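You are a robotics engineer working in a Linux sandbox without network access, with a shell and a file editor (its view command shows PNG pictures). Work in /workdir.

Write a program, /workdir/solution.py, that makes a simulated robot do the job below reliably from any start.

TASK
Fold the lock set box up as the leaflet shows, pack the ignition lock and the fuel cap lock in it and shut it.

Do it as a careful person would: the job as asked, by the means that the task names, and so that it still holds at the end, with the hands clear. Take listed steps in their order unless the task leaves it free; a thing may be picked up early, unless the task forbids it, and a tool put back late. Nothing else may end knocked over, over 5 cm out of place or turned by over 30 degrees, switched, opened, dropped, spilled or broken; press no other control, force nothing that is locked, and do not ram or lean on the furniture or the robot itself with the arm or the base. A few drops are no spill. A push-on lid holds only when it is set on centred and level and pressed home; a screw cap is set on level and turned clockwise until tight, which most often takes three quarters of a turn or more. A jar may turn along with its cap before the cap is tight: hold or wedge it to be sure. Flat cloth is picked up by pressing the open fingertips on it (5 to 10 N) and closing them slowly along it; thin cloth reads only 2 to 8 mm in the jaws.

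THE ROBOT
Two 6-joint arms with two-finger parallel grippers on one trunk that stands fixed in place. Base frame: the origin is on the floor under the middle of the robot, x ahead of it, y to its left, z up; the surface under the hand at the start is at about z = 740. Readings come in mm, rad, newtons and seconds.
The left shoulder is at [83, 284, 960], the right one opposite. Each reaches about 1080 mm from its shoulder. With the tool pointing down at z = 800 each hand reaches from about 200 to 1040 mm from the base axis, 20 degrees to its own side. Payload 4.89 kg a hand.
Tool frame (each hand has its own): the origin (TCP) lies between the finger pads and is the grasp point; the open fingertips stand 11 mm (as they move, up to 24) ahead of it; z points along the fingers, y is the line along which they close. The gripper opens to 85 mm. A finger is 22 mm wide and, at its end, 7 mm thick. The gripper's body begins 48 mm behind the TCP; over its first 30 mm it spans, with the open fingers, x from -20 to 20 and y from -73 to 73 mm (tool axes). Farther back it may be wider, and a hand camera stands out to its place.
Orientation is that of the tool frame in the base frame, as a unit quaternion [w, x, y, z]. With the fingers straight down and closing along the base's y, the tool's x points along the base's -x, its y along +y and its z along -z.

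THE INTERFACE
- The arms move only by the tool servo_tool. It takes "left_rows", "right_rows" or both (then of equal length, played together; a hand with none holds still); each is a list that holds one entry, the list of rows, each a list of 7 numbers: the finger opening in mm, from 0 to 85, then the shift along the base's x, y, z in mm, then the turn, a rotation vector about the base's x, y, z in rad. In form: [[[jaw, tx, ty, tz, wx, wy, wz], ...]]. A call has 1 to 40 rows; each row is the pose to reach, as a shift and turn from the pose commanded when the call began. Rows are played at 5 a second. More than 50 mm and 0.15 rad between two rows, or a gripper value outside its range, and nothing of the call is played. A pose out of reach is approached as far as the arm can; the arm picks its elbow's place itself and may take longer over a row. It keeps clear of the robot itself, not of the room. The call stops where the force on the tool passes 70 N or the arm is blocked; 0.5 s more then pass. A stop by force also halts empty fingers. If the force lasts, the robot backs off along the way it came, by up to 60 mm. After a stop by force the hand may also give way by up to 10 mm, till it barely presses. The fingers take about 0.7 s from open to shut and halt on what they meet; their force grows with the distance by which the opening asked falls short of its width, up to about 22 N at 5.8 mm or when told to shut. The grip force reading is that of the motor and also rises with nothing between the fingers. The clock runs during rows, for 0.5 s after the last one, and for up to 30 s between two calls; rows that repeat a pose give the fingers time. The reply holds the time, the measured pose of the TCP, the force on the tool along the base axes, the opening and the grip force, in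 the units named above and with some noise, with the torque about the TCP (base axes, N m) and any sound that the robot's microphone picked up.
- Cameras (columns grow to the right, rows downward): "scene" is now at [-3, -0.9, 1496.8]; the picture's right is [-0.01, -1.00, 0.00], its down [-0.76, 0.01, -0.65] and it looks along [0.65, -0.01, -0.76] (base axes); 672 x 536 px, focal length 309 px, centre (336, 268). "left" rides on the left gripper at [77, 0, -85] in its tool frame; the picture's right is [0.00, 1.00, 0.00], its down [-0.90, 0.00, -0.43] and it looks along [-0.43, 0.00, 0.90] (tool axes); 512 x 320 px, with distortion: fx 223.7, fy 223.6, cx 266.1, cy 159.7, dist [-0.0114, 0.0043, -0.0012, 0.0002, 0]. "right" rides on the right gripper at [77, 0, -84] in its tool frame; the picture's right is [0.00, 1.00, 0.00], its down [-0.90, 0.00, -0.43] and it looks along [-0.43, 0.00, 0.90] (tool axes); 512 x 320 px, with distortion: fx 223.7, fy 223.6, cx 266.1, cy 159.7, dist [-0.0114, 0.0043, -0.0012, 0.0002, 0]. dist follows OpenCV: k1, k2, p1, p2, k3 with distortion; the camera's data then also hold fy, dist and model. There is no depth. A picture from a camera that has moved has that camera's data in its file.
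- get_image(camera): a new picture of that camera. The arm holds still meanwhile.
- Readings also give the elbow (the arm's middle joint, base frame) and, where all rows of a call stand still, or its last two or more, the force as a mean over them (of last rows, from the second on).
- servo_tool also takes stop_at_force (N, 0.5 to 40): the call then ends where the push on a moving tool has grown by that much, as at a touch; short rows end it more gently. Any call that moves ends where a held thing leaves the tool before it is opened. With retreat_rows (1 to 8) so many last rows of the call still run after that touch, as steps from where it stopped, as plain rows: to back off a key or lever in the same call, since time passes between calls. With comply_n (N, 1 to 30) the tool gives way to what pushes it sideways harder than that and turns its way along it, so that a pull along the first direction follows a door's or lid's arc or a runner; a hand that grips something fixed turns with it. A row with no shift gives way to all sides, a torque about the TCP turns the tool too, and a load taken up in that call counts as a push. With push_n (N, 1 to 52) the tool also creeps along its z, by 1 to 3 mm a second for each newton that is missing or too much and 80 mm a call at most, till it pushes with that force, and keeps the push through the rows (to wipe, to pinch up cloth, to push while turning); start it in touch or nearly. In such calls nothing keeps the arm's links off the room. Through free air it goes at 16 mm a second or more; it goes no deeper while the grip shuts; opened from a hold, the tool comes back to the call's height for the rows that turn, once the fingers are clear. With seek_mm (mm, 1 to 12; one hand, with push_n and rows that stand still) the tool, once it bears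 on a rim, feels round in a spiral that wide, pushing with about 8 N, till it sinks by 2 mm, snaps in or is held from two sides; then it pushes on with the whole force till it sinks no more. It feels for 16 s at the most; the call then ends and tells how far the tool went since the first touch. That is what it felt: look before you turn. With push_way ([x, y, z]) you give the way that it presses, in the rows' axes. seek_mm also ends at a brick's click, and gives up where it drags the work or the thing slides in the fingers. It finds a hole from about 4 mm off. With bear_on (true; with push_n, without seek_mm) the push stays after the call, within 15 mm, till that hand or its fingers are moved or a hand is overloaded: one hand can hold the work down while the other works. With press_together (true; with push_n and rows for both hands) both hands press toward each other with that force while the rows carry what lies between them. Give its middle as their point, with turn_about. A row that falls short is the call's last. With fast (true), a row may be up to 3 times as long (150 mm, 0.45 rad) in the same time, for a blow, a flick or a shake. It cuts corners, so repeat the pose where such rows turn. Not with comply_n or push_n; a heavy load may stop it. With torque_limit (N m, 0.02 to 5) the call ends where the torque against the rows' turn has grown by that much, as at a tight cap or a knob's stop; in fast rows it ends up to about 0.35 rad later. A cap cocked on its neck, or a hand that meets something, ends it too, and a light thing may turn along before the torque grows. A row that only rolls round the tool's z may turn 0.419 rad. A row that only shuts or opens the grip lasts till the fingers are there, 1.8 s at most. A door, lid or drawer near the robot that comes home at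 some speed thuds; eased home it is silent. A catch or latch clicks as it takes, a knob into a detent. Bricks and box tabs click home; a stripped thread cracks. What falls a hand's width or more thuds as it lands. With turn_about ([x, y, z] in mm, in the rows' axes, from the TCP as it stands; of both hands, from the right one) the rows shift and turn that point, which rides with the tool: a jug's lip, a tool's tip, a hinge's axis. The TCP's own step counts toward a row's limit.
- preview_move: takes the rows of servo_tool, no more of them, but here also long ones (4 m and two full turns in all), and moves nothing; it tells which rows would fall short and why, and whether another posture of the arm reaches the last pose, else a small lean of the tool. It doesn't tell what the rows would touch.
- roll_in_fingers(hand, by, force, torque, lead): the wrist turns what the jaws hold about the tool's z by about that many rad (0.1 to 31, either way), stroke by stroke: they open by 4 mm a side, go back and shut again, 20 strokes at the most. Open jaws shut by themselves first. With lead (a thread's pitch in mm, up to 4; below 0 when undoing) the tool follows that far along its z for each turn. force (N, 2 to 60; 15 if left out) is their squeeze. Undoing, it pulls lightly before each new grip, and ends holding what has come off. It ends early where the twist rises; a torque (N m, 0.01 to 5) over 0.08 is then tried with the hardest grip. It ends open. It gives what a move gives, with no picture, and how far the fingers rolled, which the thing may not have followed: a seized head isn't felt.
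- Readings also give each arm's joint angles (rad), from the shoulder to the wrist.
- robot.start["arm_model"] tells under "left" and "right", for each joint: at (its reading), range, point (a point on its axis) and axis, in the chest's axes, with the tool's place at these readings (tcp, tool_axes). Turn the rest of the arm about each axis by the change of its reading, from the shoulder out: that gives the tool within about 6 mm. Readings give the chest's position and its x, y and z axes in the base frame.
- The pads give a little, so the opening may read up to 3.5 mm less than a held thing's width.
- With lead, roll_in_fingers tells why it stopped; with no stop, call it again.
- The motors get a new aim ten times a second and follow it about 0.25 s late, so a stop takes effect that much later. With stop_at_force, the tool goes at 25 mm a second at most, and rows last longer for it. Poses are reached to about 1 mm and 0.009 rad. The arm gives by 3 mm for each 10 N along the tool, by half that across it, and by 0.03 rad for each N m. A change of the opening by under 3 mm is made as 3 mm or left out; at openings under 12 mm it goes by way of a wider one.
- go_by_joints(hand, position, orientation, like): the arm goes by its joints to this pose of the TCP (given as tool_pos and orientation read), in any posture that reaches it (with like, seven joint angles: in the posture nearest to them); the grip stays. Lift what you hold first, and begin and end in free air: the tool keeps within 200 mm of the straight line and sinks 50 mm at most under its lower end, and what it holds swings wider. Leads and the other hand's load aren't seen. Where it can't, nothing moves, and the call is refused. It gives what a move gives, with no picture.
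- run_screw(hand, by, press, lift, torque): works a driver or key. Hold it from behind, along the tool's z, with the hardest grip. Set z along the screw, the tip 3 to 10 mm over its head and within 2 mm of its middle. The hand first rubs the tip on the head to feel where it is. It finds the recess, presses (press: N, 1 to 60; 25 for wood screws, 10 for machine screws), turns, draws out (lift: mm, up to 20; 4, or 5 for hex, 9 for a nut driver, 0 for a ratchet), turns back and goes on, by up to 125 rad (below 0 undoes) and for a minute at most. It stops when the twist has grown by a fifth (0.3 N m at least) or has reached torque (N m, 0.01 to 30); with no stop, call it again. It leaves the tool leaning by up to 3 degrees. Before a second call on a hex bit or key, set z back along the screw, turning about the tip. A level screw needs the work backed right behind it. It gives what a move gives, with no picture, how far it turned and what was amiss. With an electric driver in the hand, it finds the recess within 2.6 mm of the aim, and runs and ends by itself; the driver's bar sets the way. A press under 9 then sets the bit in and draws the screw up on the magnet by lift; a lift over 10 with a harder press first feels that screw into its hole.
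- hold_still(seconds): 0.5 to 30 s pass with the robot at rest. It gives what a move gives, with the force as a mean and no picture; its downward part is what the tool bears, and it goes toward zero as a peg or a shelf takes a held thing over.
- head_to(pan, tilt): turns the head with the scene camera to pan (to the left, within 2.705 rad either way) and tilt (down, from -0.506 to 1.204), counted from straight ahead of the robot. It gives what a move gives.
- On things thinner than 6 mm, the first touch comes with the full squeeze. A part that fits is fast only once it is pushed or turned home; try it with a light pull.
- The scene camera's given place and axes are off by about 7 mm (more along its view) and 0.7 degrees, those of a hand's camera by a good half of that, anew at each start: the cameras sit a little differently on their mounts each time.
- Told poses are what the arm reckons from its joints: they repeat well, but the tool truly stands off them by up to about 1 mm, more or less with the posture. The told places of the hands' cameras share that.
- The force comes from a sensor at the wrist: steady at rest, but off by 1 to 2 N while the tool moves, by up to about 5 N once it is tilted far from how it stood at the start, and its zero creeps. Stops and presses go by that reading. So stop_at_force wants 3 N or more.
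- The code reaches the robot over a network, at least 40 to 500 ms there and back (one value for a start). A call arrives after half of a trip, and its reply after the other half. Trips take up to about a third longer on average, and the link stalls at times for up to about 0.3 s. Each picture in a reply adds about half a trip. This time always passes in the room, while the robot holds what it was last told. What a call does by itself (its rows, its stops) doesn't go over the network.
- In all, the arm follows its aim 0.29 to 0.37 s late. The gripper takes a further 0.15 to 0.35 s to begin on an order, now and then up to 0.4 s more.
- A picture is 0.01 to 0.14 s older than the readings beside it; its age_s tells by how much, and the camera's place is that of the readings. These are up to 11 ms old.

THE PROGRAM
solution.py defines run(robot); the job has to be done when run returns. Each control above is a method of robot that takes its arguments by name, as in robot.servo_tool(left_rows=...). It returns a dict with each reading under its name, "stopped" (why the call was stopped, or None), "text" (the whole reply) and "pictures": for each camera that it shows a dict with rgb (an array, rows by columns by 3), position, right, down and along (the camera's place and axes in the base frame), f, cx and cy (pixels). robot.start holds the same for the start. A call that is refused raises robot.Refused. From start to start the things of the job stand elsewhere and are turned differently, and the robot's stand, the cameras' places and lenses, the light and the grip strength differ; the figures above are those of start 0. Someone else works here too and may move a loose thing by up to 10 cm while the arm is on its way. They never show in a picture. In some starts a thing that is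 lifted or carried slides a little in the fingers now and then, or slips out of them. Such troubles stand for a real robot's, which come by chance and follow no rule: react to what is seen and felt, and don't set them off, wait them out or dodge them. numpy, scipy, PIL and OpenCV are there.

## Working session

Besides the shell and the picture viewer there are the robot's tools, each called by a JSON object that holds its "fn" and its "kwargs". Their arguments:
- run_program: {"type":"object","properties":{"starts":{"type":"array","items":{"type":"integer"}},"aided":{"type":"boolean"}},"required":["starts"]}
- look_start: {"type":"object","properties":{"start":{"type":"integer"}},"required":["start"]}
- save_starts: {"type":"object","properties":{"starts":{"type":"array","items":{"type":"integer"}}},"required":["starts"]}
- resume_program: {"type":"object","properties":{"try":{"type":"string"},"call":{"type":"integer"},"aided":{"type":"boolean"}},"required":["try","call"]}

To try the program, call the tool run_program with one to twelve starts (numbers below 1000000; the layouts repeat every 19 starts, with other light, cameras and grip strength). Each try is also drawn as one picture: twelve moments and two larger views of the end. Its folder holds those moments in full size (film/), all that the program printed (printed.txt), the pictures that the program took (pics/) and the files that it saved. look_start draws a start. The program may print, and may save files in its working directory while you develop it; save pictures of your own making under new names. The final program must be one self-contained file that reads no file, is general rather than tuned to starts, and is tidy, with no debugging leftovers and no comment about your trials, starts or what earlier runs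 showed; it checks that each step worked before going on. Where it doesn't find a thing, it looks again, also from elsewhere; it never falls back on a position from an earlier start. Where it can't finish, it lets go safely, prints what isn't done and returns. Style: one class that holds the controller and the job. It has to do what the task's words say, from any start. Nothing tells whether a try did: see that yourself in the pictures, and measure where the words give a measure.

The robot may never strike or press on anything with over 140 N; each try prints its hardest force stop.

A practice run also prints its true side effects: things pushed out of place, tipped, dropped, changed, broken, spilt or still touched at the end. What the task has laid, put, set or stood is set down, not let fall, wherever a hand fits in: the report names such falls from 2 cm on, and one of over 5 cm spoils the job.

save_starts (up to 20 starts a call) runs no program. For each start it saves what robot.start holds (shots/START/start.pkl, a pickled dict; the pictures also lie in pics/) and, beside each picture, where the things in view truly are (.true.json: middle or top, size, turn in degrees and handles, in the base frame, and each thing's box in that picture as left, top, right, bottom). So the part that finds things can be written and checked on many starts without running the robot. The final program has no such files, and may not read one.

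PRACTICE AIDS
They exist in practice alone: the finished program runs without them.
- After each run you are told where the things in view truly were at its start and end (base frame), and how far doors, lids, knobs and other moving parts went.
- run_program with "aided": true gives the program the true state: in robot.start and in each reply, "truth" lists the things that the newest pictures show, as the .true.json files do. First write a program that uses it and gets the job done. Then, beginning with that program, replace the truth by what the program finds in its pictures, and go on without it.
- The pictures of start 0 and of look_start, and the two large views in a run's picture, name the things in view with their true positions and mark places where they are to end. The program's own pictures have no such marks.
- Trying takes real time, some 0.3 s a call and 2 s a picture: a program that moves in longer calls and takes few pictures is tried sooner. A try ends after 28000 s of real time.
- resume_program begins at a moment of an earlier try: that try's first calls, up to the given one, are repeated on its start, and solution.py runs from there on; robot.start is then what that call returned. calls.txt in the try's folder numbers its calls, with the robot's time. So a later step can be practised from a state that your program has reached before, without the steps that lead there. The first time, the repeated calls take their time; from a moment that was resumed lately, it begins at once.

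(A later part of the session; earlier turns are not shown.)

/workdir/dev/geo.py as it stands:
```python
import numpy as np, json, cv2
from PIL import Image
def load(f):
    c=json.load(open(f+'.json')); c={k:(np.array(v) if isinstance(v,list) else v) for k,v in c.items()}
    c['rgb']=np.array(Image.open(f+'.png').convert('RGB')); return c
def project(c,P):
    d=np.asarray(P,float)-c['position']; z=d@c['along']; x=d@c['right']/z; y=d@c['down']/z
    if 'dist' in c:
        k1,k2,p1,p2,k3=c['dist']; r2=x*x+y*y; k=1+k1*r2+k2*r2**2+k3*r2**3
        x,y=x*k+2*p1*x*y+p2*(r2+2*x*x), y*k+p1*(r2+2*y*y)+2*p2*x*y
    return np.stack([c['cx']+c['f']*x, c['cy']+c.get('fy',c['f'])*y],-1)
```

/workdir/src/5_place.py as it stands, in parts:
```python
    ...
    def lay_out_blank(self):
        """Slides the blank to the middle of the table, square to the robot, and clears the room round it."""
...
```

View /workdir/v/m.png

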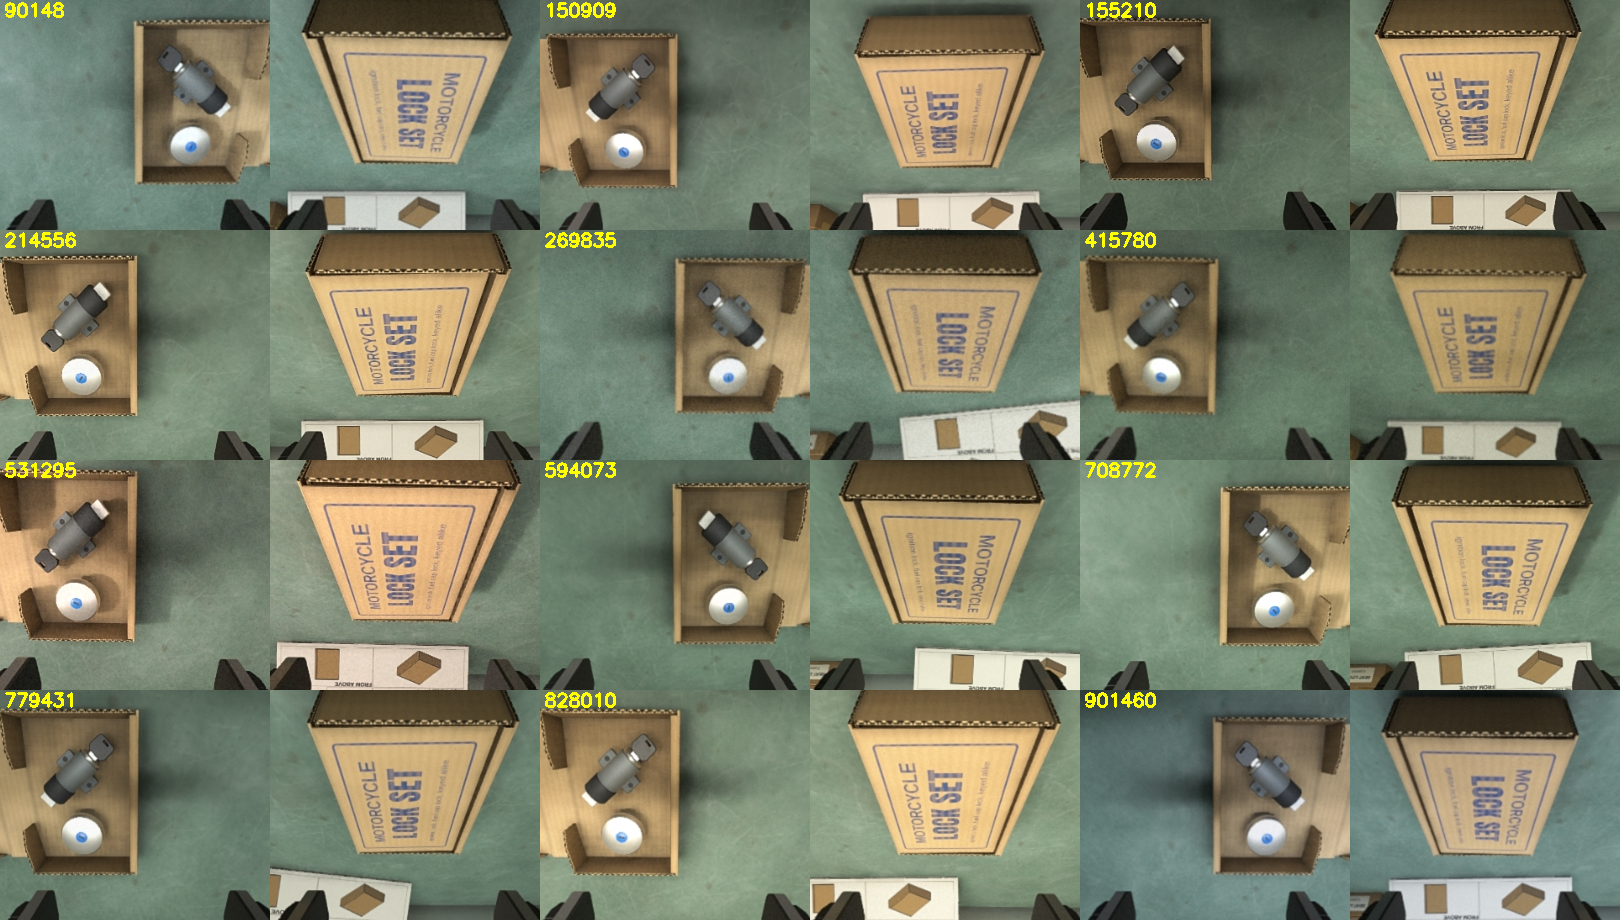

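View /workdir/v/a.png

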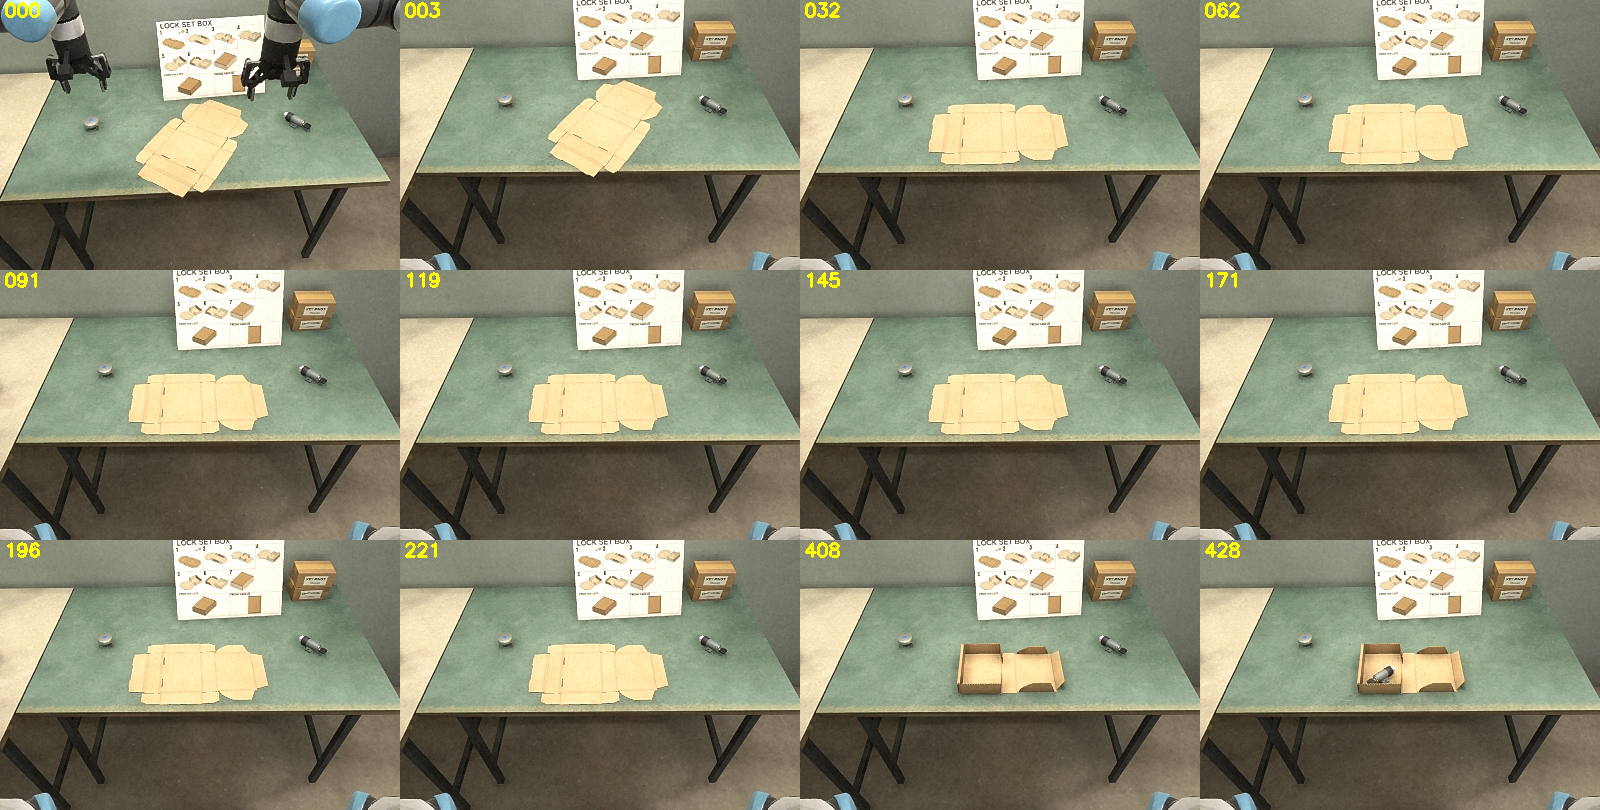

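```bash
cd /workdir && cat > dev/exp.py <<'E'

def run(robot):
    s=Dev(robot)
    try: s.lay_out_blank()
    except Exception: log(traceback.format_exc())
E
./mk dev/exp.py
```

```text
1370 solution.py
```

{"fn": "run_program", "kwargs": {"starts": [828010], "aided": true}}

```text
start 828010: the program ran to its end; ended at 505 s after 206 calls; force stops 0; side effects: none; picture: runs/057_start828010/film.png
truly, at the start (base frame, mm): lock set box middle [712.0, -3.0, 741.0], turned -124.0 degrees; ignition lock middle [821.0, -410.0, 757.0], turned 44.0 degrees; lock set box inside top [713.0, -4.0, 743.0], turned -124.0 degrees; fuel cap lock middle [859.0, 348.0, 756.0], turned -99.0 degrees; lock set box left front ear middle [697.0, 145.0, 741.0], turned to -0.0 degrees (shut 90.0, open 0.0); lock set box right side middle [648.0, -100.0, 741.0], turned to 0.0 degrees (shut 90.0, open 0.0); lock set box left side middle [776.0, 93.0, 741.0], turned to 0.0 degrees (shut 90.0, open 0.0); lock set box inner wall middle [589.0, 78.0, 741.0], turned to 0.0 degrees (shut 90.0, open 0.0); lock set box wall top middle [611.0, 63.0, 741.0], turned to -0.0 degrees (shut 90.0, open 0.0); lock set box right front ear middle [569.0, -47.0, 741.0], turned to -0.0 degrees (shut 90.0, open 0.0); lock set box front wall middle [634.0, 48.0, 741.0], turned to -0.0 degrees (shut 90.0, open 0.0); lock set box right back ear middle [725.0, -151.0, 741.0], turned to 0.0 degrees (shut 90.0, open 0.0); lock set box right lid wing middle [807.0, -193.0, 741.0], turned to 0.0 degrees (shut 90.0, open 0.0); lock set box left back ear middle [853.0, 42.0, 741.0], turned to 0.0 degrees (shut 90.0, open 0.0); lock set box back wall middle [790.0, -55.0, 741.0],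 turned to -0.0 degrees (shut 90.0, open 0.0)
truly, at the end (base frame, mm): lock set box middle [711.0, 61.0, 742.0], turned -179.0 degrees; ignition lock middle [821.0, -410.0, 757.0], turned 44.0 degrees; lock set box inside top [711.0, 59.0, 743.0], turned -179.0 degrees; fuel cap lock middle [859.0, 348.0, 756.0], turned -99.0 degrees
truly, parts that move: lock set box left front ear turns from 90 (shut) to 0 (open) degrees: -0 at the start, -0 to -0 on the way, 0 at the end; lock set box right side turns from 90 (shut) to 0 (open) degrees: 0 at the start, -0.2 to 0 on the way, -0.2 at the end; lock set box left side turns from 90 (shut) to 0 (open) degrees: 0 at the start, -0.1 to 0 on the way, -0.1 at the end; lock set box inner wall turns from 90 (shut) to 0 (open) degrees: 0 at the start, 0 to 0 on the way, -0 at the end; lock set box wall top turns from 90 (shut) to 0 (open) degrees: -0 at the start, -0 to -0 on the way, -0 at the end; lock set box right front ear turns from 90 (shut) to 0 (open) degrees: -0 at the start, -0 to -0 on the way, 0 at the end; lock set box front wall turns from 90 (shut) to 0 (open) degrees: -0 at the start, -0 to -0 on the way, 0 at the end; lock set box right back ear turns from 90 (shut) to 0 (open) degrees: 0 at the start, 0 to 0 on the way, -0 at the end
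```

```bash
cd /workdir && grep "#" runs/057_start828010/log.txt | cut -c1-200 | head -40; python3 - <<'E'
import cv2,glob,numpy as np
P=sorted(glob.glob('/workdir/runs/057_start828010/pics/*.png'))
i=[k for k,p in enumerate(P) if 'scene' in p][2]
print(P[i:i+10])
ims=[cv2.imread(p) for p in P[i+1:i+10] if 'scene' not in p][:8]
ims.append(ims[0]*0)
cv2.imwrite('/workdir/v/a.png',np.vstack([np.hstack(ims[i:i+3]) for i in range(0,9,3)]))
E
for d in runs/049* runs/053*; do grep -B1 "# calibrate" $d/log.txt | grep fit_box | cut -c1-80; done
```

```text
   # fit_box [[696.6, -12.6, -123.2], 0.9]  
   # fit_box [[712.1, -3.9, -124.5], 0.49]  
   # fit_box [[707.0, -3.1, -124.2], 0.91]  
   # fit_box [[707.0, -3.1, -124.2], 0.97]  
   # map_table None [{'mid': [813.5, -398.6], 'len': 104.4, 'bre': 60.93, 'hea': 32.3}, {'mid': [866.1, 348.4], 'len': 59.8, 'bre': 49.95, 'hea': 23.13}] 540.0
   # feel_table None {'lef': -0.14, 'rig': -0.44} 
   # plan_slide [[[711.0, 65.0, -180.0]], {'rig': [[-140, 40], [-1, 0]], 'lef': [[140, 40], [1, 0]]}, [], '.']  
   # fit_box [[708.6, -4.2, -124.3], 0.36]  
   # fit_box [[706.1, 60.7, -179.7], 0.94]  
   # fit_box [[706.1, 60.3, -179.7], 0.64]  
   # fit_box [[707.8, 59.9, -179.7], 0.66]  
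   # fit_box [[707.8, 59.9, -179.7], 0.95]  
   # map_table None [{'mid': [815.8, -401.1], 'len': 103.18, 'bre': 59.08, 'hea': 33.62}, {'mid': [868.3, 348.6], 'len': 58.09, 'bre': 48.83, 'hea': 24.4}] 540.0
   # fit_box [[709.9, 61.1, -179.5], 0.62]  
   # calibrate False {'sce': [-2.2, -0.5, -11.1, 0.4, -0.4, 1.0], 'lef': [-1.8, -0.2, 6.5, 0.0, -0.2, -0.2], 'rig': [1.8, -3.7, 8.3, 0.3, -0.0, -0.0]} 
   # fit_box [[707.1, 59.8, -179.6], 0.94]  
   # fit_box [[707.4, 60.0, -179.7], 0.6]  
   # fit_box [[707.9, 60.6, -179.5], 0.63]  
   # fit_box [[707.9, 60.6, -179.5], 0.95]  
   # map_table None [{'mid': [815.9, -400.4], 'len': 107.12, 'bre': 59.8, 'hea': 33.69}, {'mid': [867.0, 348.6], 'len': 59.98, 'bre': 49.58, 'hea': 32.42}] 540.0
   # fit_box [[710.0, 61.1, -179.6], 0.63]  
   # calibrate False {'sce': [-2.2, -1.2, -10.8, 0.4, -0.4, 0.9], 'lef': [-1.5, 0.0, 6.1, 0.0, -0.1, -0.3], 'rig': [1.5, -3.7, 7.5, 0.1, 0.1, 0.1]} 
   # fit_box [[707.4, 60.5, -179.5], 0.94]  
   # fit_box [[708.1, 60.6, -179.6], 0.61]  
   # fit_box [[708.2, 60.5, -179.6], 0.62]  
   # fit_box [[708.2, 60.5, -179.6], 0.95]  
   # map_table None [{'mid': [815.5, -400.7], 'len': 107.93, 'bre': 59.94, 'hea': 33.86}, {'mid': [867.4, 349.3], 'len': 60.34, 'bre': 49.09, 'hea': 30.48}] 540.0
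   # fit_box [[709.9, 61.0, -179.6], 0.64]  
   # calibrate False {'sce': [-2.0, -1.1, -10.4, 0.4, -0.4, 0.9], 'lef': [-1.4, -0.2, 6.4, -0.0, -0.2, -0.2], 'rig': [1.4, -3.5, 7.3, 0.1, 0.1, 0.1]} 
   # fit_box [[707.8, 60.3, -179.6], 0.94]  
   # fit_box [[708.1, 60.4, -179.6], 0.61]  
   # fit_box [[708.3, 60.2, -179.6], 0.62]  
   # fit_box [[708.3, 60.2, -179.6], 0.95]  
   # map_table None [{'mid': [815.5, -400.5], 'len': 106.91, 'bre': 60.57, 'hea': 35.42}, {'mid': [869.3, 349.0], 'len': 57.29, 'bre': 49.55, 'hea': 30.71}] 540.0
   # fit_box [[709.9, 60.9, -179.5], 0.61]  
   # calibrate False {'sce': [-2.2, -0.7, -10.1, 0.5, -0.4, 0.9], 'lef': [-1.6, 0.0, 6.5, -0.0, -0.2, -0.2], 'rig': [1.6, -3.6, 7.0, 0.1, 0.1, 0.0]} 
   # fit_box [[707.8, 60.1, -179.5], 0.93]  
   # fit_box [[708.6, 60.4, -179.7], 0.71]  
   # fit_box [[708.1, 60.4, -179.7], 0.72]  
   # fit_box [[708.1, 60.4, -179.7], 0.94]  
['/workdir/runs/057_start828010/pics/032_scene.png', '/workdir/runs/057_start828010/pics/035_left.png', '/workdir/runs/057_start828010/pics/036_right.png', '/workdir/runs/057_start828010/pics/041_left.png', '/workdir/runs/057_start828010/pics/044_left.png', '/workdir/runs/057_start828010/pics/046_left.png', '/workdir/runs/057_start828010/pics/052_right.png', '/workdir/runs/057_start828010/pics/054_right.png', '/workdir/runs/057_start828010/pics/057_right.png', '/workdir/runs/057_start828010/pics/062_scene.png']
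   # fit_box [[616.9, -63.9, 0.0], 0.88]  
   # fit_box [[608.4, 59.2, -179.7], 0.93]  
   # fit_box [[662.9, -64.1, -0.0], 0.88]  
   # fit_box [[615.7, 85.9, -180.1], 0.88]  
   # fit_box [[712.6, -44.4, 0.0], 0.87]  
   # fit_box [[713.5, 61.6, -179.5], 0.86]  
   # fit_box [[714.2, 65.3, -180.1], 0.9]  
   # fit_box [[666.9, -64.7, 0.5], 0.88]  
   # fit_box [[566.1, -26.0, -0.2], 0.89]  
   # fit_box [[616.0, 65.6, -180.0], 0.93]  
   # fit_box [[714.0, 64.9, -180.0], 0.85]  
   # fit_box [[615.2, -66.5, -0.3], 0.92]  
   # fit_box [[664.7, -65.5, 0.1], 0.91]  
   # fit_box [[614.2, 84.3, -180.0], 0.87]  
   # fit_box [[712.0, 64.9, 180.1], 0.88]  
```

View /workdir/v/a.png

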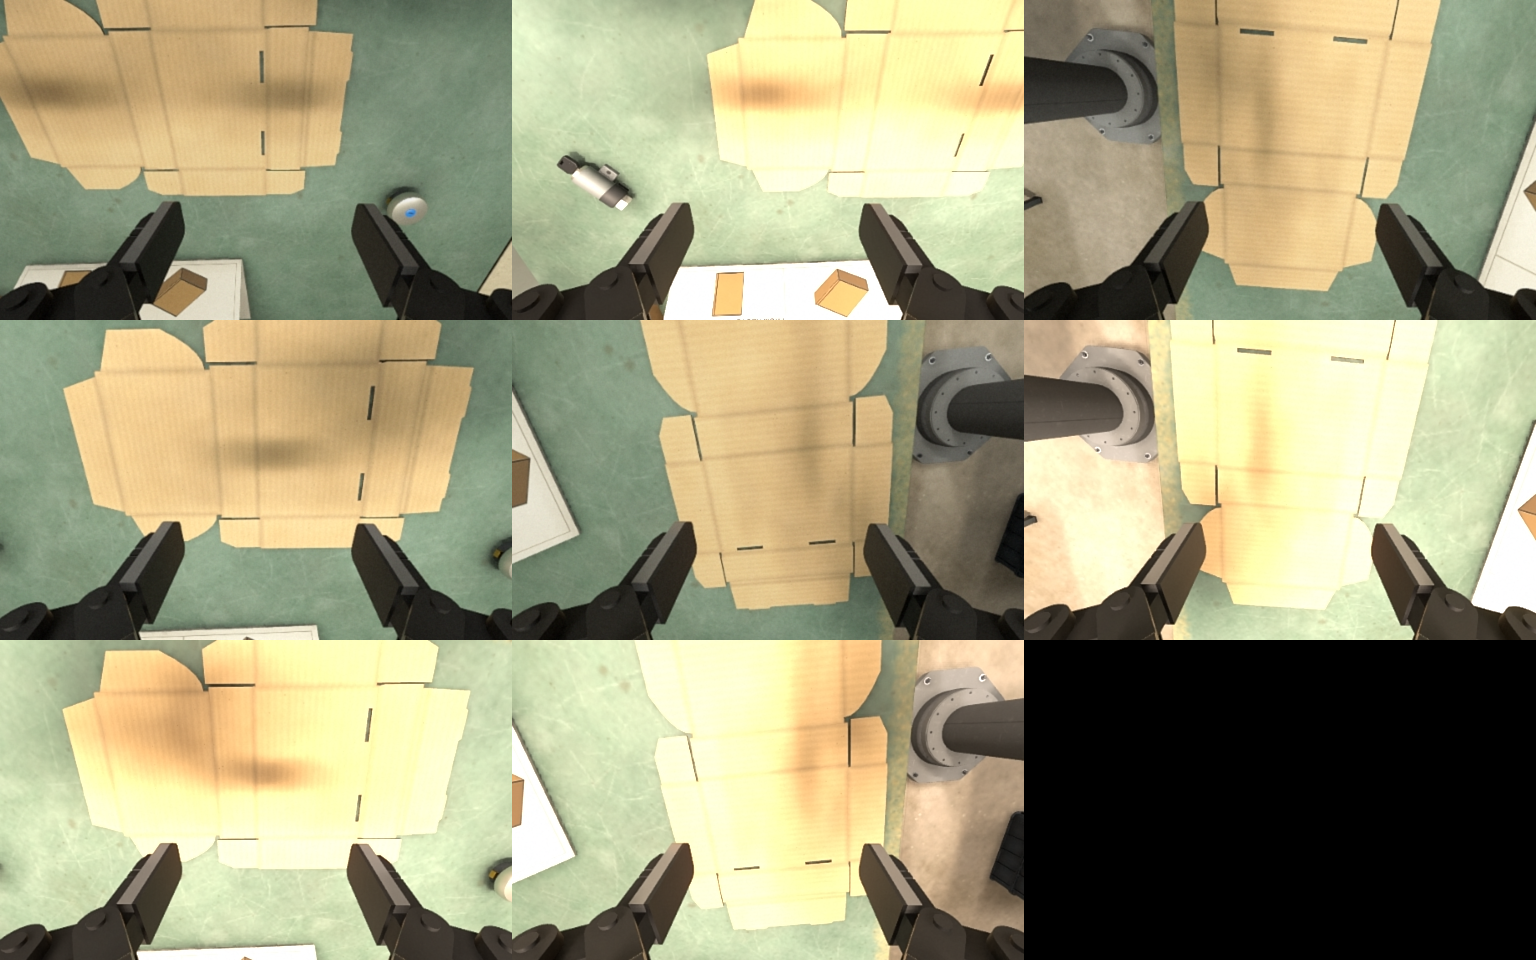

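```bash
cd /workdir && python3 - <<'E'
import cv2,glob,numpy as np,json
def st(p):
    im=cv2.imread(p)[:200]; return int(im.mean()), int(100*(im[...,2]>=253).mean())
for cam in ('right','left','scene'):
    P=sorted(glob.glob(f'runs/056_start828010/pics/*{cam}.png'))
    print(cam,' '.join(f"{p.split('/')[-1][:3]}:{st(p)[0]}/{st(p)[1]}" for p in P))
print(open(P[1].replace('png','json')).read()[:600])
for d in sorted(glob.glob('runs/05[0146]*')):
    o=[]
    for cam in ('right','left','scene'):
        S=np.array([st(p) for p in sorted(glob.glob(f'{d}/pics/*{cam}.png'))[1:]])
        o.append(f"{cam[0]} {S[:,0].min()}-{S[:,0].max()} clip{S[:,1].max()}")
    print(d[5:],' | '.join(o))
E
```

```text
right 000:193/28 007:195/39 021:183/4 036:214/51 052:210/56 054:211/57 057:198/42 065:221/52 081:203/54 084:211/58 086:208/49 094:216/51 109:205/55 112:200/50 114:215/59 122:207/50 136:208/55 139:211/57 141:207/48 148:208/50 162:201/53 164:210/57 166:203/45 174:211/50 188:201/53 190:205/53 192:202/45 199:211/50 212:207/55 214:206/54 217:194/39 224:209/50 237:216/57 239:202/52 241:185/34 246:214/51 274:217/47 293:214/44 311:204/38 360:197/32 402:190/25 405:187/24 411:158/2 413:172/0 425:192/23 445:187/20
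left 000:142/0 006:144/0 022:153/0 034:154/0 041:152/4 044:167/3 046:147/0 064:156/0 071:152/4 073:161/0 076:164/19 093:163/7 099:158/17 102:165/1 104:156/0 121:165/9 127:149/0 129:161/0 132:138/0 147:170/14 153:160/20 155:160/0 157:152/0 173:159/0 179:146/0 181:174/19 183:141/0 198:164/7 203:148/0 206:164/0 208:149/0 223:148/0 228:145/0 230:154/0 233:159/7 245:151/0 273:149/0 292:148/0 310:148/0 359:129/0 401:130/0 404:127/0 424:131/0 431:131/0 433:130/0 444:130/0 480:143/0
scene 000:169/3 003:158/3 032:158/3 062:158/3 091:158/3 119:158/3 145:158/3 171:158/3 196:158/3 221:158/3 408:158/3 428:158/3
{"position": [-2.3, 0.0, 1497.8], "right": [0.0, -1.0, 0.0], "down": [-0.7506, 0.0, -0.6608], "along": [0.6608, 0.0, -0.7506], "f": 306.6, "cx": 336.0, "cy": 268.0, "age_s": 0.046}
050_start147771 r 121-171 clip27 | l 113-147 clip0 | s 139-139 clip0
050_start190029 r 84-125 clip0 | l 97-139 clip0 | s 124-124 clip0
050_start21112 r 106-164 clip0 | l 79-128 clip0 | s 134-135 clip0
050_start285011 r 82-144 clip0 | l 99-141 clip0 | s 118-118 clip0
050_start383850 r 90-122 clip0 | l 74-123 clip0 | s 140-141 clip2
050_start44560 r 78-123 clip0 | l 81-115 clip0 | s 101-101 clip0
050_start475015 r 108-146 clip0 | l 101-144 clip0 | s 116-117 clip0
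050_start596902 r 92-148 clip0 | l 101-153 clip0 | s 111-112 clip0
050_start65670 r 124-186 clip26 | l 118-167 clip4 | s 141-142 clip0
050_start684013 r 111-183 clip31 | l 154-203 clip33 | s 153-153 clip0
050_start783446 r 99-143 clip5 | l 107-154 clip5 | s 126-126 clip0
050_start950009 r 104-158 clip0 | l 107-156 clip4 | s 132-132 clip0
051_start110230 r 111-168 clip18 | l 110-146 clip0 | s 151-152 clip1
051_start128209 r 82-122 clip0 | l 89-130 clip0 | s 122-122 clip0
051_start155192 r 98-141 clip0 | l 93-147 clip0 | s 118-118 clip0
051_start225836 r 89-138 clip0 | l 121-174 clip29 | s 137-137 clip0
051_start441219 r 132-174 clip5 | l 118-169 clip19 | s 159-159 clip0
051_start493338 r 90-130 clip0 | l 103-132 clip0 | s 110-110 clip0
051_start529629 r 109-147 clip0 | l 118-162 clip21 | s 131-131 clip0
051_start669860 r 116-154 clip0 | l 108-162 clip14 | s 128-129 clip0
051_start705279 r 108-138 clip0 | l 98-144 clip0 | s 113-113 clip0
051_start763675 r 101-138 clip0 | l 90-153 clip0 | s 128-128 clip0
051_start848528 r 93-151 clip0 | l 111-156 clip0 | s 130-130 clip0
051_start98130 r 104-147 clip0 | l 103-142 clip0 | s 118-118 clip0
054_start267920 r 108-146 clip0 | l 97-137 clip0 | s 117-117 clip0
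054_start274472 r 95-159 clip1 | l 110-156 clip0 | s 146-147 clip0
054_start600619 r 137-207 clip38 | l 106-178 clip2 | s 155-155 clip2
054_start601298 r 86-135 clip0 | l 108-161 clip1 | s 147-147 clip0
054_start617813 r 108-149 clip0 | l 93-153 clip0 | s 118-119 clip0
054_start630405 r 122-172 clip12 | l 121-175 clip21 | s 149-149 clip2
054_start670351 r 90-130 clip0 | l 92-155 clip3 | s 120-120 clip0
054_start675414 r 104-160 clip2 | l 112-162 clip4 | s 139-139 clip0
054_start735021 r 114-159 clip0 | l 89-144 clip0 | s 101-101 clip0
054_start769399 r 80-114 clip0 | l 94-139 clip0 | s 114-114 clip0
054_start802498 r 79-132 clip0 | l 103-141 clip0 | s 134-134 clip0
054_start822308 r 134-189 clip35 | l 145-182 clip29 | s 156-157 clip11
056_start150909 r 85-135 clip0 | l 107-156 clip2 | s 113-113 clip0
056_start155210 r 97-138 clip0 | l 93-132 clip0 | s 123-123 clip0
056_start214556 r 120-158 clip0 | l 110-167 clip0 | s 150-150 clip0
056_start269835 r 102-142 clip0 | l 95-131 clip0 | s 160-161 clip1
056_start415780 r 78-130 clip0 | l 94-126 clip0 | s 123-124 clip0
056_start531295 r 121-166 clip0 | l 117-166 clip12 | s 134-134 clip0
056_start594073 r 107-140 clip0 | l 107-147 clip0 | s 146-146 clip0
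056_start708772 r 116-157 clip0 | l 120-179 clip21 | s 121-121 clip0
056_start779431 r 92-127 clip0 | l 105-135 clip1 | s 126-126 clip0
056_start828010 r 158-221 clip59 | l 127-174 clip20 | s 158-158 clip3
056_start901460 r 90-145 clip0 | l 111-160 clip1 | s 137-138 clip4
056_start90148 r 111-160 clip0 | l 94-157 clip0 | s 135-135 clip0
```

```bash
cd /workdir && cat dev/h.py; for i in 5 6 7 8; do echo "--- t$i"; head -c 1500 dev/t$i.py; done; nproc
```

```text
import sys,glob,json,time,os; sys.path.insert(0,'/workdir/dev')
from geo import load
from PIL import Image
src=''.join(open(f).read() for f in sorted(glob.glob('/workdir/src/[0-9]*.py')))
exec(compile(src,'solution','exec'))
np.set_printoptions(precision=2,suppress=True,linewidth=200)
def mk(m=1):
    s=LockSetPacker.__new__(LockSetPacker); s.build_model(); s.mirror=m; s.angles={}; s.calibrated=False; s.shoulders={'left':np.array([60,420.]),'right':np.array([60,-420.])}
    s.mounts={k:np.zeros(6) for k in('left','right','scene')}; return s
def pic(f):
    f=f[:-4] if f.endswith('.png') else f
    p=load(f); p['name']=f.split('_')[-1]; return p
def draw(s,p,pose,names=None,k=2,angles=None):
    im=cv2.resize(p['rgb'],None,fx=k,fy=k,interpolation=cv2.INTER_CUBIC); fr=s.panel_frames(pose,s.angles if angles is None else angles)
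    P,_=s.edge_points(fr,s.camera_frame(p)[1],names or list(s.panels))
    for q in s.project(p,P): cv2.circle(im,tuple(np.int32((q+.5)*k-.5+.5)),1,(255,0,0),-1)
    return im
def grid(ims,cols,out='/workdir/v/a.png'):
    h=max(i.shape[0] for i in ims); w=max(i.shape[1] for i in ims)
    ims=[np.pad(i,((0,h-i.shape[0]),(0,w-i.shape[1]),(0,0))) for i in ims]
    while len(ims)%cols: ims.append(ims[0]*0)
    Image.fromarray(np.uint8(np.vstack([np.hstack(ims[i:i+cols]) for i in range(0,len(ims),cols)]))).save(out)
def shots(run):
    d='/workdir/runs/'+run if '/' not in run else run
    S=json.load(open(d+'/shots.json')); F=sorted([f for f in glob.glob(d+'/pics/*.png') if '/000_' not in f],key=lambda f:int(f.split('/')[-1].split('_')[0]))
    F=F[len(F)-len(S):]
    for s,f in zip(S,F): s['f']=f; s['run']=d.split('/')[-1]
    return S
def spic(s):
    p=pic(s['f']); p['position']=p['position']-Z*s['rise']; return p
NAMES={'F':'front','T':'rim','I':'inner','B':'back','Lid':'lid','Fl':'flap'}
def true_angles(sh):
    m=sh['mirror']; A={}
    for k,v in sh['ang'].items():
        if k in NAMES: A[NAMES[k]]=v
        else: A[{'s':'side','f':'front ear','b':'back ear','w':'wing'}[k[1]]+('+' if (k[0]=='R')==(m>0) else '-')]=v
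    return A
def state(group):
    s=mk(group[0]['mirror']); s.box=np.array(group[0]['box']); s.angles=dict(group[0]['angles']); s.table_edge=group[0]['edge']; s.calibrated=True
    for g in group: s.mounts[g['cam']]=np.array(g['mount'])
    return s,[spic(g) for g in group]
def groups(run,where='inspect'):
    S=[s for s in shots(run) if where in s['where']]; G=[]
    for s in S:
        if G and s['n']==G[-1][-1]['n']+1: G[-1].append(s)
        else: G.append([s])
    return G
def err(s,pose,true):
    d=(np.array(true)-pose)[:2]@s.box_axes(pose)[0][:2,:2]; return np.array([*d,wrap(true[2]-pose[2])])
def drawmatch(s,p,pose,names,window=5,k=3):
    im=cv2.resize(p['rgb'],None,fx=k,fy=k,interpolation=cv2.INTER_CUBIC); fr=s.panel_frames(pose,s.angles)
    P,_=s.edge_points(fr,s.camera_frame(p)[1],names); f,px,n,c=s.match_outline(p,fr,names,window)
    for q in s.project(p,P)[f]: cv2.circle(im,tuple(np.int32((q+.5)*k)),1,(255,0,0),-1)
    for q in px: cv2.circle(im,tuple(np.int32((q+.5)*k)),1,(0,0,255),-1)
    return im
--- t5
exec(open('/workdir/dev/h.py').read())
ims=[]
for run in sorted(glob.glob('/workdir/runs/03[23]_*')):
    seen=set()
    for sh in shots(run):
        if 'examine' not in sh['where']: continue
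        s,(p,)=state([sh])
        for name,t in sh['locks'].items():
            c=np.array(t['centre'][:2]); px=s.project(p,np.array([*c,757.]))
            if not(150<px[0]<380 and 40<px[1]<160) or (name,sh['cam']) in seen: continue
            seen.add((name,sh['cam']))
            G=np.stack(np.meshgrid(*[np.arange(-100,100,1.25)]*2,indexing='ij'),-1)+c
            top,box,pix=s.top_view(p,G,17); b=cv2.GaussianBlur(top,(0,0),1.2); g=b@[-1,2,-1.]/(b.sum(-1)+1)
            u=(G-c)@np.array([[cos(t['yaw']),-sin(t['yaw'])],[sin(t['yaw']),cos(t['yaw'])]])
            ins=(abs(u[...,0])<35)&(abs(u[...,1])<11) if name[0]=='i' else np.linalg.norm(u,axis=-1)<24
            out=(np.linalg.norm(u,axis=-1)>(66 if name[0]=='i' else 40))&~ndimage.binary_dilation(box,iterations=8)&(pix[...,1]<185)&(top.max(-1)>0)&(G[...,0]>sh['edge']+40)
            m=np.median(g[out]); print(sh['run'],sh['cam'],name[:3],f"table {m:.3f} low {np.percentile(g[out],1)-m:.3f} lock50 {np.median(g[ins])-m:.3f} lock95 {np.percentile(g[ins],95)-m:.3f}")
            ims+= [np.hstack([top,np.repeat(np.clip(200+(g-m)*1500,0,255)[...,None],3,-1)])]
grid(ims,5)
--- t6
exec(open('/workdir/dev/h.py').read())
ims=[]
for run in sorted(glob.glob('/workdir/runs/03[23]_*')):
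    G=[g for g in groups(run) if 'shut_lid' in g[0]['where']]
    if not G: continue
    for sh in G[0]:
        s,(p,)=state([sh])
        if np.linalg.norm(p['position'][:2]-s.box[:2])>170: continue
        Gd=np.stack(np.meshgrid(*[np.arange(-125,125,1.25)]*2,indexing='ij'),-1)+s.box[:2]
        top,box,pix=s.top_view(p,Gd,20); b=cv2.GaussianBlur(top,(0,0),1.2); w=b@[1,0,-1.]/(b.sum(-1)+1)
        m=np.median(w[box&s.is_card(b)]); print(sh['run'],m,np.percentile(w[box&s.is_card(b)],[10,90]))
        ims+=[np.hstack([top,np.repeat(np.clip(200+(w-m)*900,0,255)[...,None],3,-1),np.repeat((w<m-.085)[...,None]*255,3,-1)])]
grid(ims,2)
--- t7
exec(open('/workdir/dev/h.py').read())
# lock detection on all hand pictures and head pictures of runs
bad=0;n=0;E={}
for run in sum([sorted(glob.glob('/workdir/runs/'+a)) for a in sys.argv[1:]],[]):
    for sh in shots(run):
        w=' '.join(sh['where'])
        if sh['true'] is None or sh['edge'] is None or not sh['where']: continue
        s,(p,)=state([sh]); s.box=np.array(sh['true'])
        if sh['cam']=='scene':
            if sh['n']<5: continue
            s.map_table(p)
            for k,t in sh['locks'].items():
                d=min([np.linalg.norm(b['middle']-t['centre'][:2]) for b in s.loose]+[999])
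                if d>14 and np.linalg.norm(np.array(t['centre'][:2])-s.box[:2])>100: print(sh['run'],sh['n'],'scene miss',k,d)
            if len(s.loose)>2: print(sh['run'],sh['n'],'extra',[(b['middle'].round(),round(b['length'])) for b in s.loose])
            continue
        kind='examine' if 'examine' in w else 'grasp' if 'grasp' in w else 'tray' if ('inspect' in w and ('shut_lid' in w or 'pack_locks' in w)) else None
        if not kind or s.angles.get('back'): continue
        near=p['position'][:2] if kind!='tray' else s.in_base((0,50),s.box)
        f=s.see_locks(p,near)
        for k,t in sh['locks'].items():
            c=np.array(t['centre']); px=s.project(p,c)
            if k in f: 
                d=np.linalg.norm(f[k]['middle']-c[:2]); E.setdefault((kind,k),[]).append((d,f[k]['length'],f[k]['breadth'],abs(wrap(f[k]['heading']-t['yaw'],180))))
      --- t8
exec(open('/workdir/dev/h.py').read())
G=groups('041_start5')
g=G[0]; s,P=state(g); ims=[]
for B,L in((30,33),(50,50),(60,60),(40,40)):
    s.angles.update(back=B,lid=L,flap=35)
    pose,ag=s.fit_box(P,s.box,['tray'],windows=(10,5,3,2)); print(B,L,err(s,pose,g[0]['true']),ag)
    if B==50: ims+=[drawmatch(s,p,pose,['tray'],2,2) for p in P]
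print([(b,round(s.agreement(P,['lid','flap','wing+','wing-'],dict(back=b,lid=b)))) for b in range(20,90,5)])
sh=[x for x in shots('041_start5') if 'lid_is_down' in x['where']][0]
ims.append(cv2.resize(spic(sh)['rgb'],None,fx=2,fy=2))
sh=[x for x in shots('035_start5') if 'lid_is_down' in x['where']][0]
ims.append(cv2.resize(spic(sh)['rgb'],None,fx=2,fy=2))
grid([cv2.resize(i,None,fx=.7,fy=.7) for i in ims],2)
2
```

```bash
cd /workdir && python3 - <<'E'
import cv2,glob,numpy as np
P=sorted(glob.glob('/workdir/runs/056_start828010/pics/*right.png'))[-9:]
print([p[-13:] for p in P])
ims=[cv2.imread(p) for p in P]
cv2.imwrite('/workdir/v/a.png',np.vstack([np.hstack(ims[i:i+3]) for i in range(0,9,3)]))
im=cv2.imread('runs/057_start828010/pics/054_right.png')[...,::-1]
print(im[120,455:475]); print(im[220:236,300])
E
```

```text
['293_right.png', '311_right.png', '360_right.png', '402_right.png', '405_right.png', '411_right.png', '413_right.png', '425_right.png', '445_right.png']
[[206 215 174]
 [210 222 181]
 [211 224 183]
 [213 226 185]
 [215 229 187]
 [215 228 187]
 [214 227 186]
 [215 228 187]
 [215 227 187]
 [213 226 185]
 [212 224 184]
 [212 225 184]
 [212 226 185]
 [213 228 186]
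 [213 227 185]
 [213 227 186]
 [211 226 184]
 [210 225 183]
 [208 222 181]
 [207 221 180]]
[[255 255 221]
 [255 255 222]
 [255 255 221]
 [254 254 221]
 [255 255 222]
 [255 255 224]
 [255 255 221]
 [255 255 218]
 [255 255 213]
 [220 223 179]
 [213 219 177]
 [215 223 181]
 [212 221 179]
 [214 223 182]
 [222 231 189]
 [233 241 199]]
```

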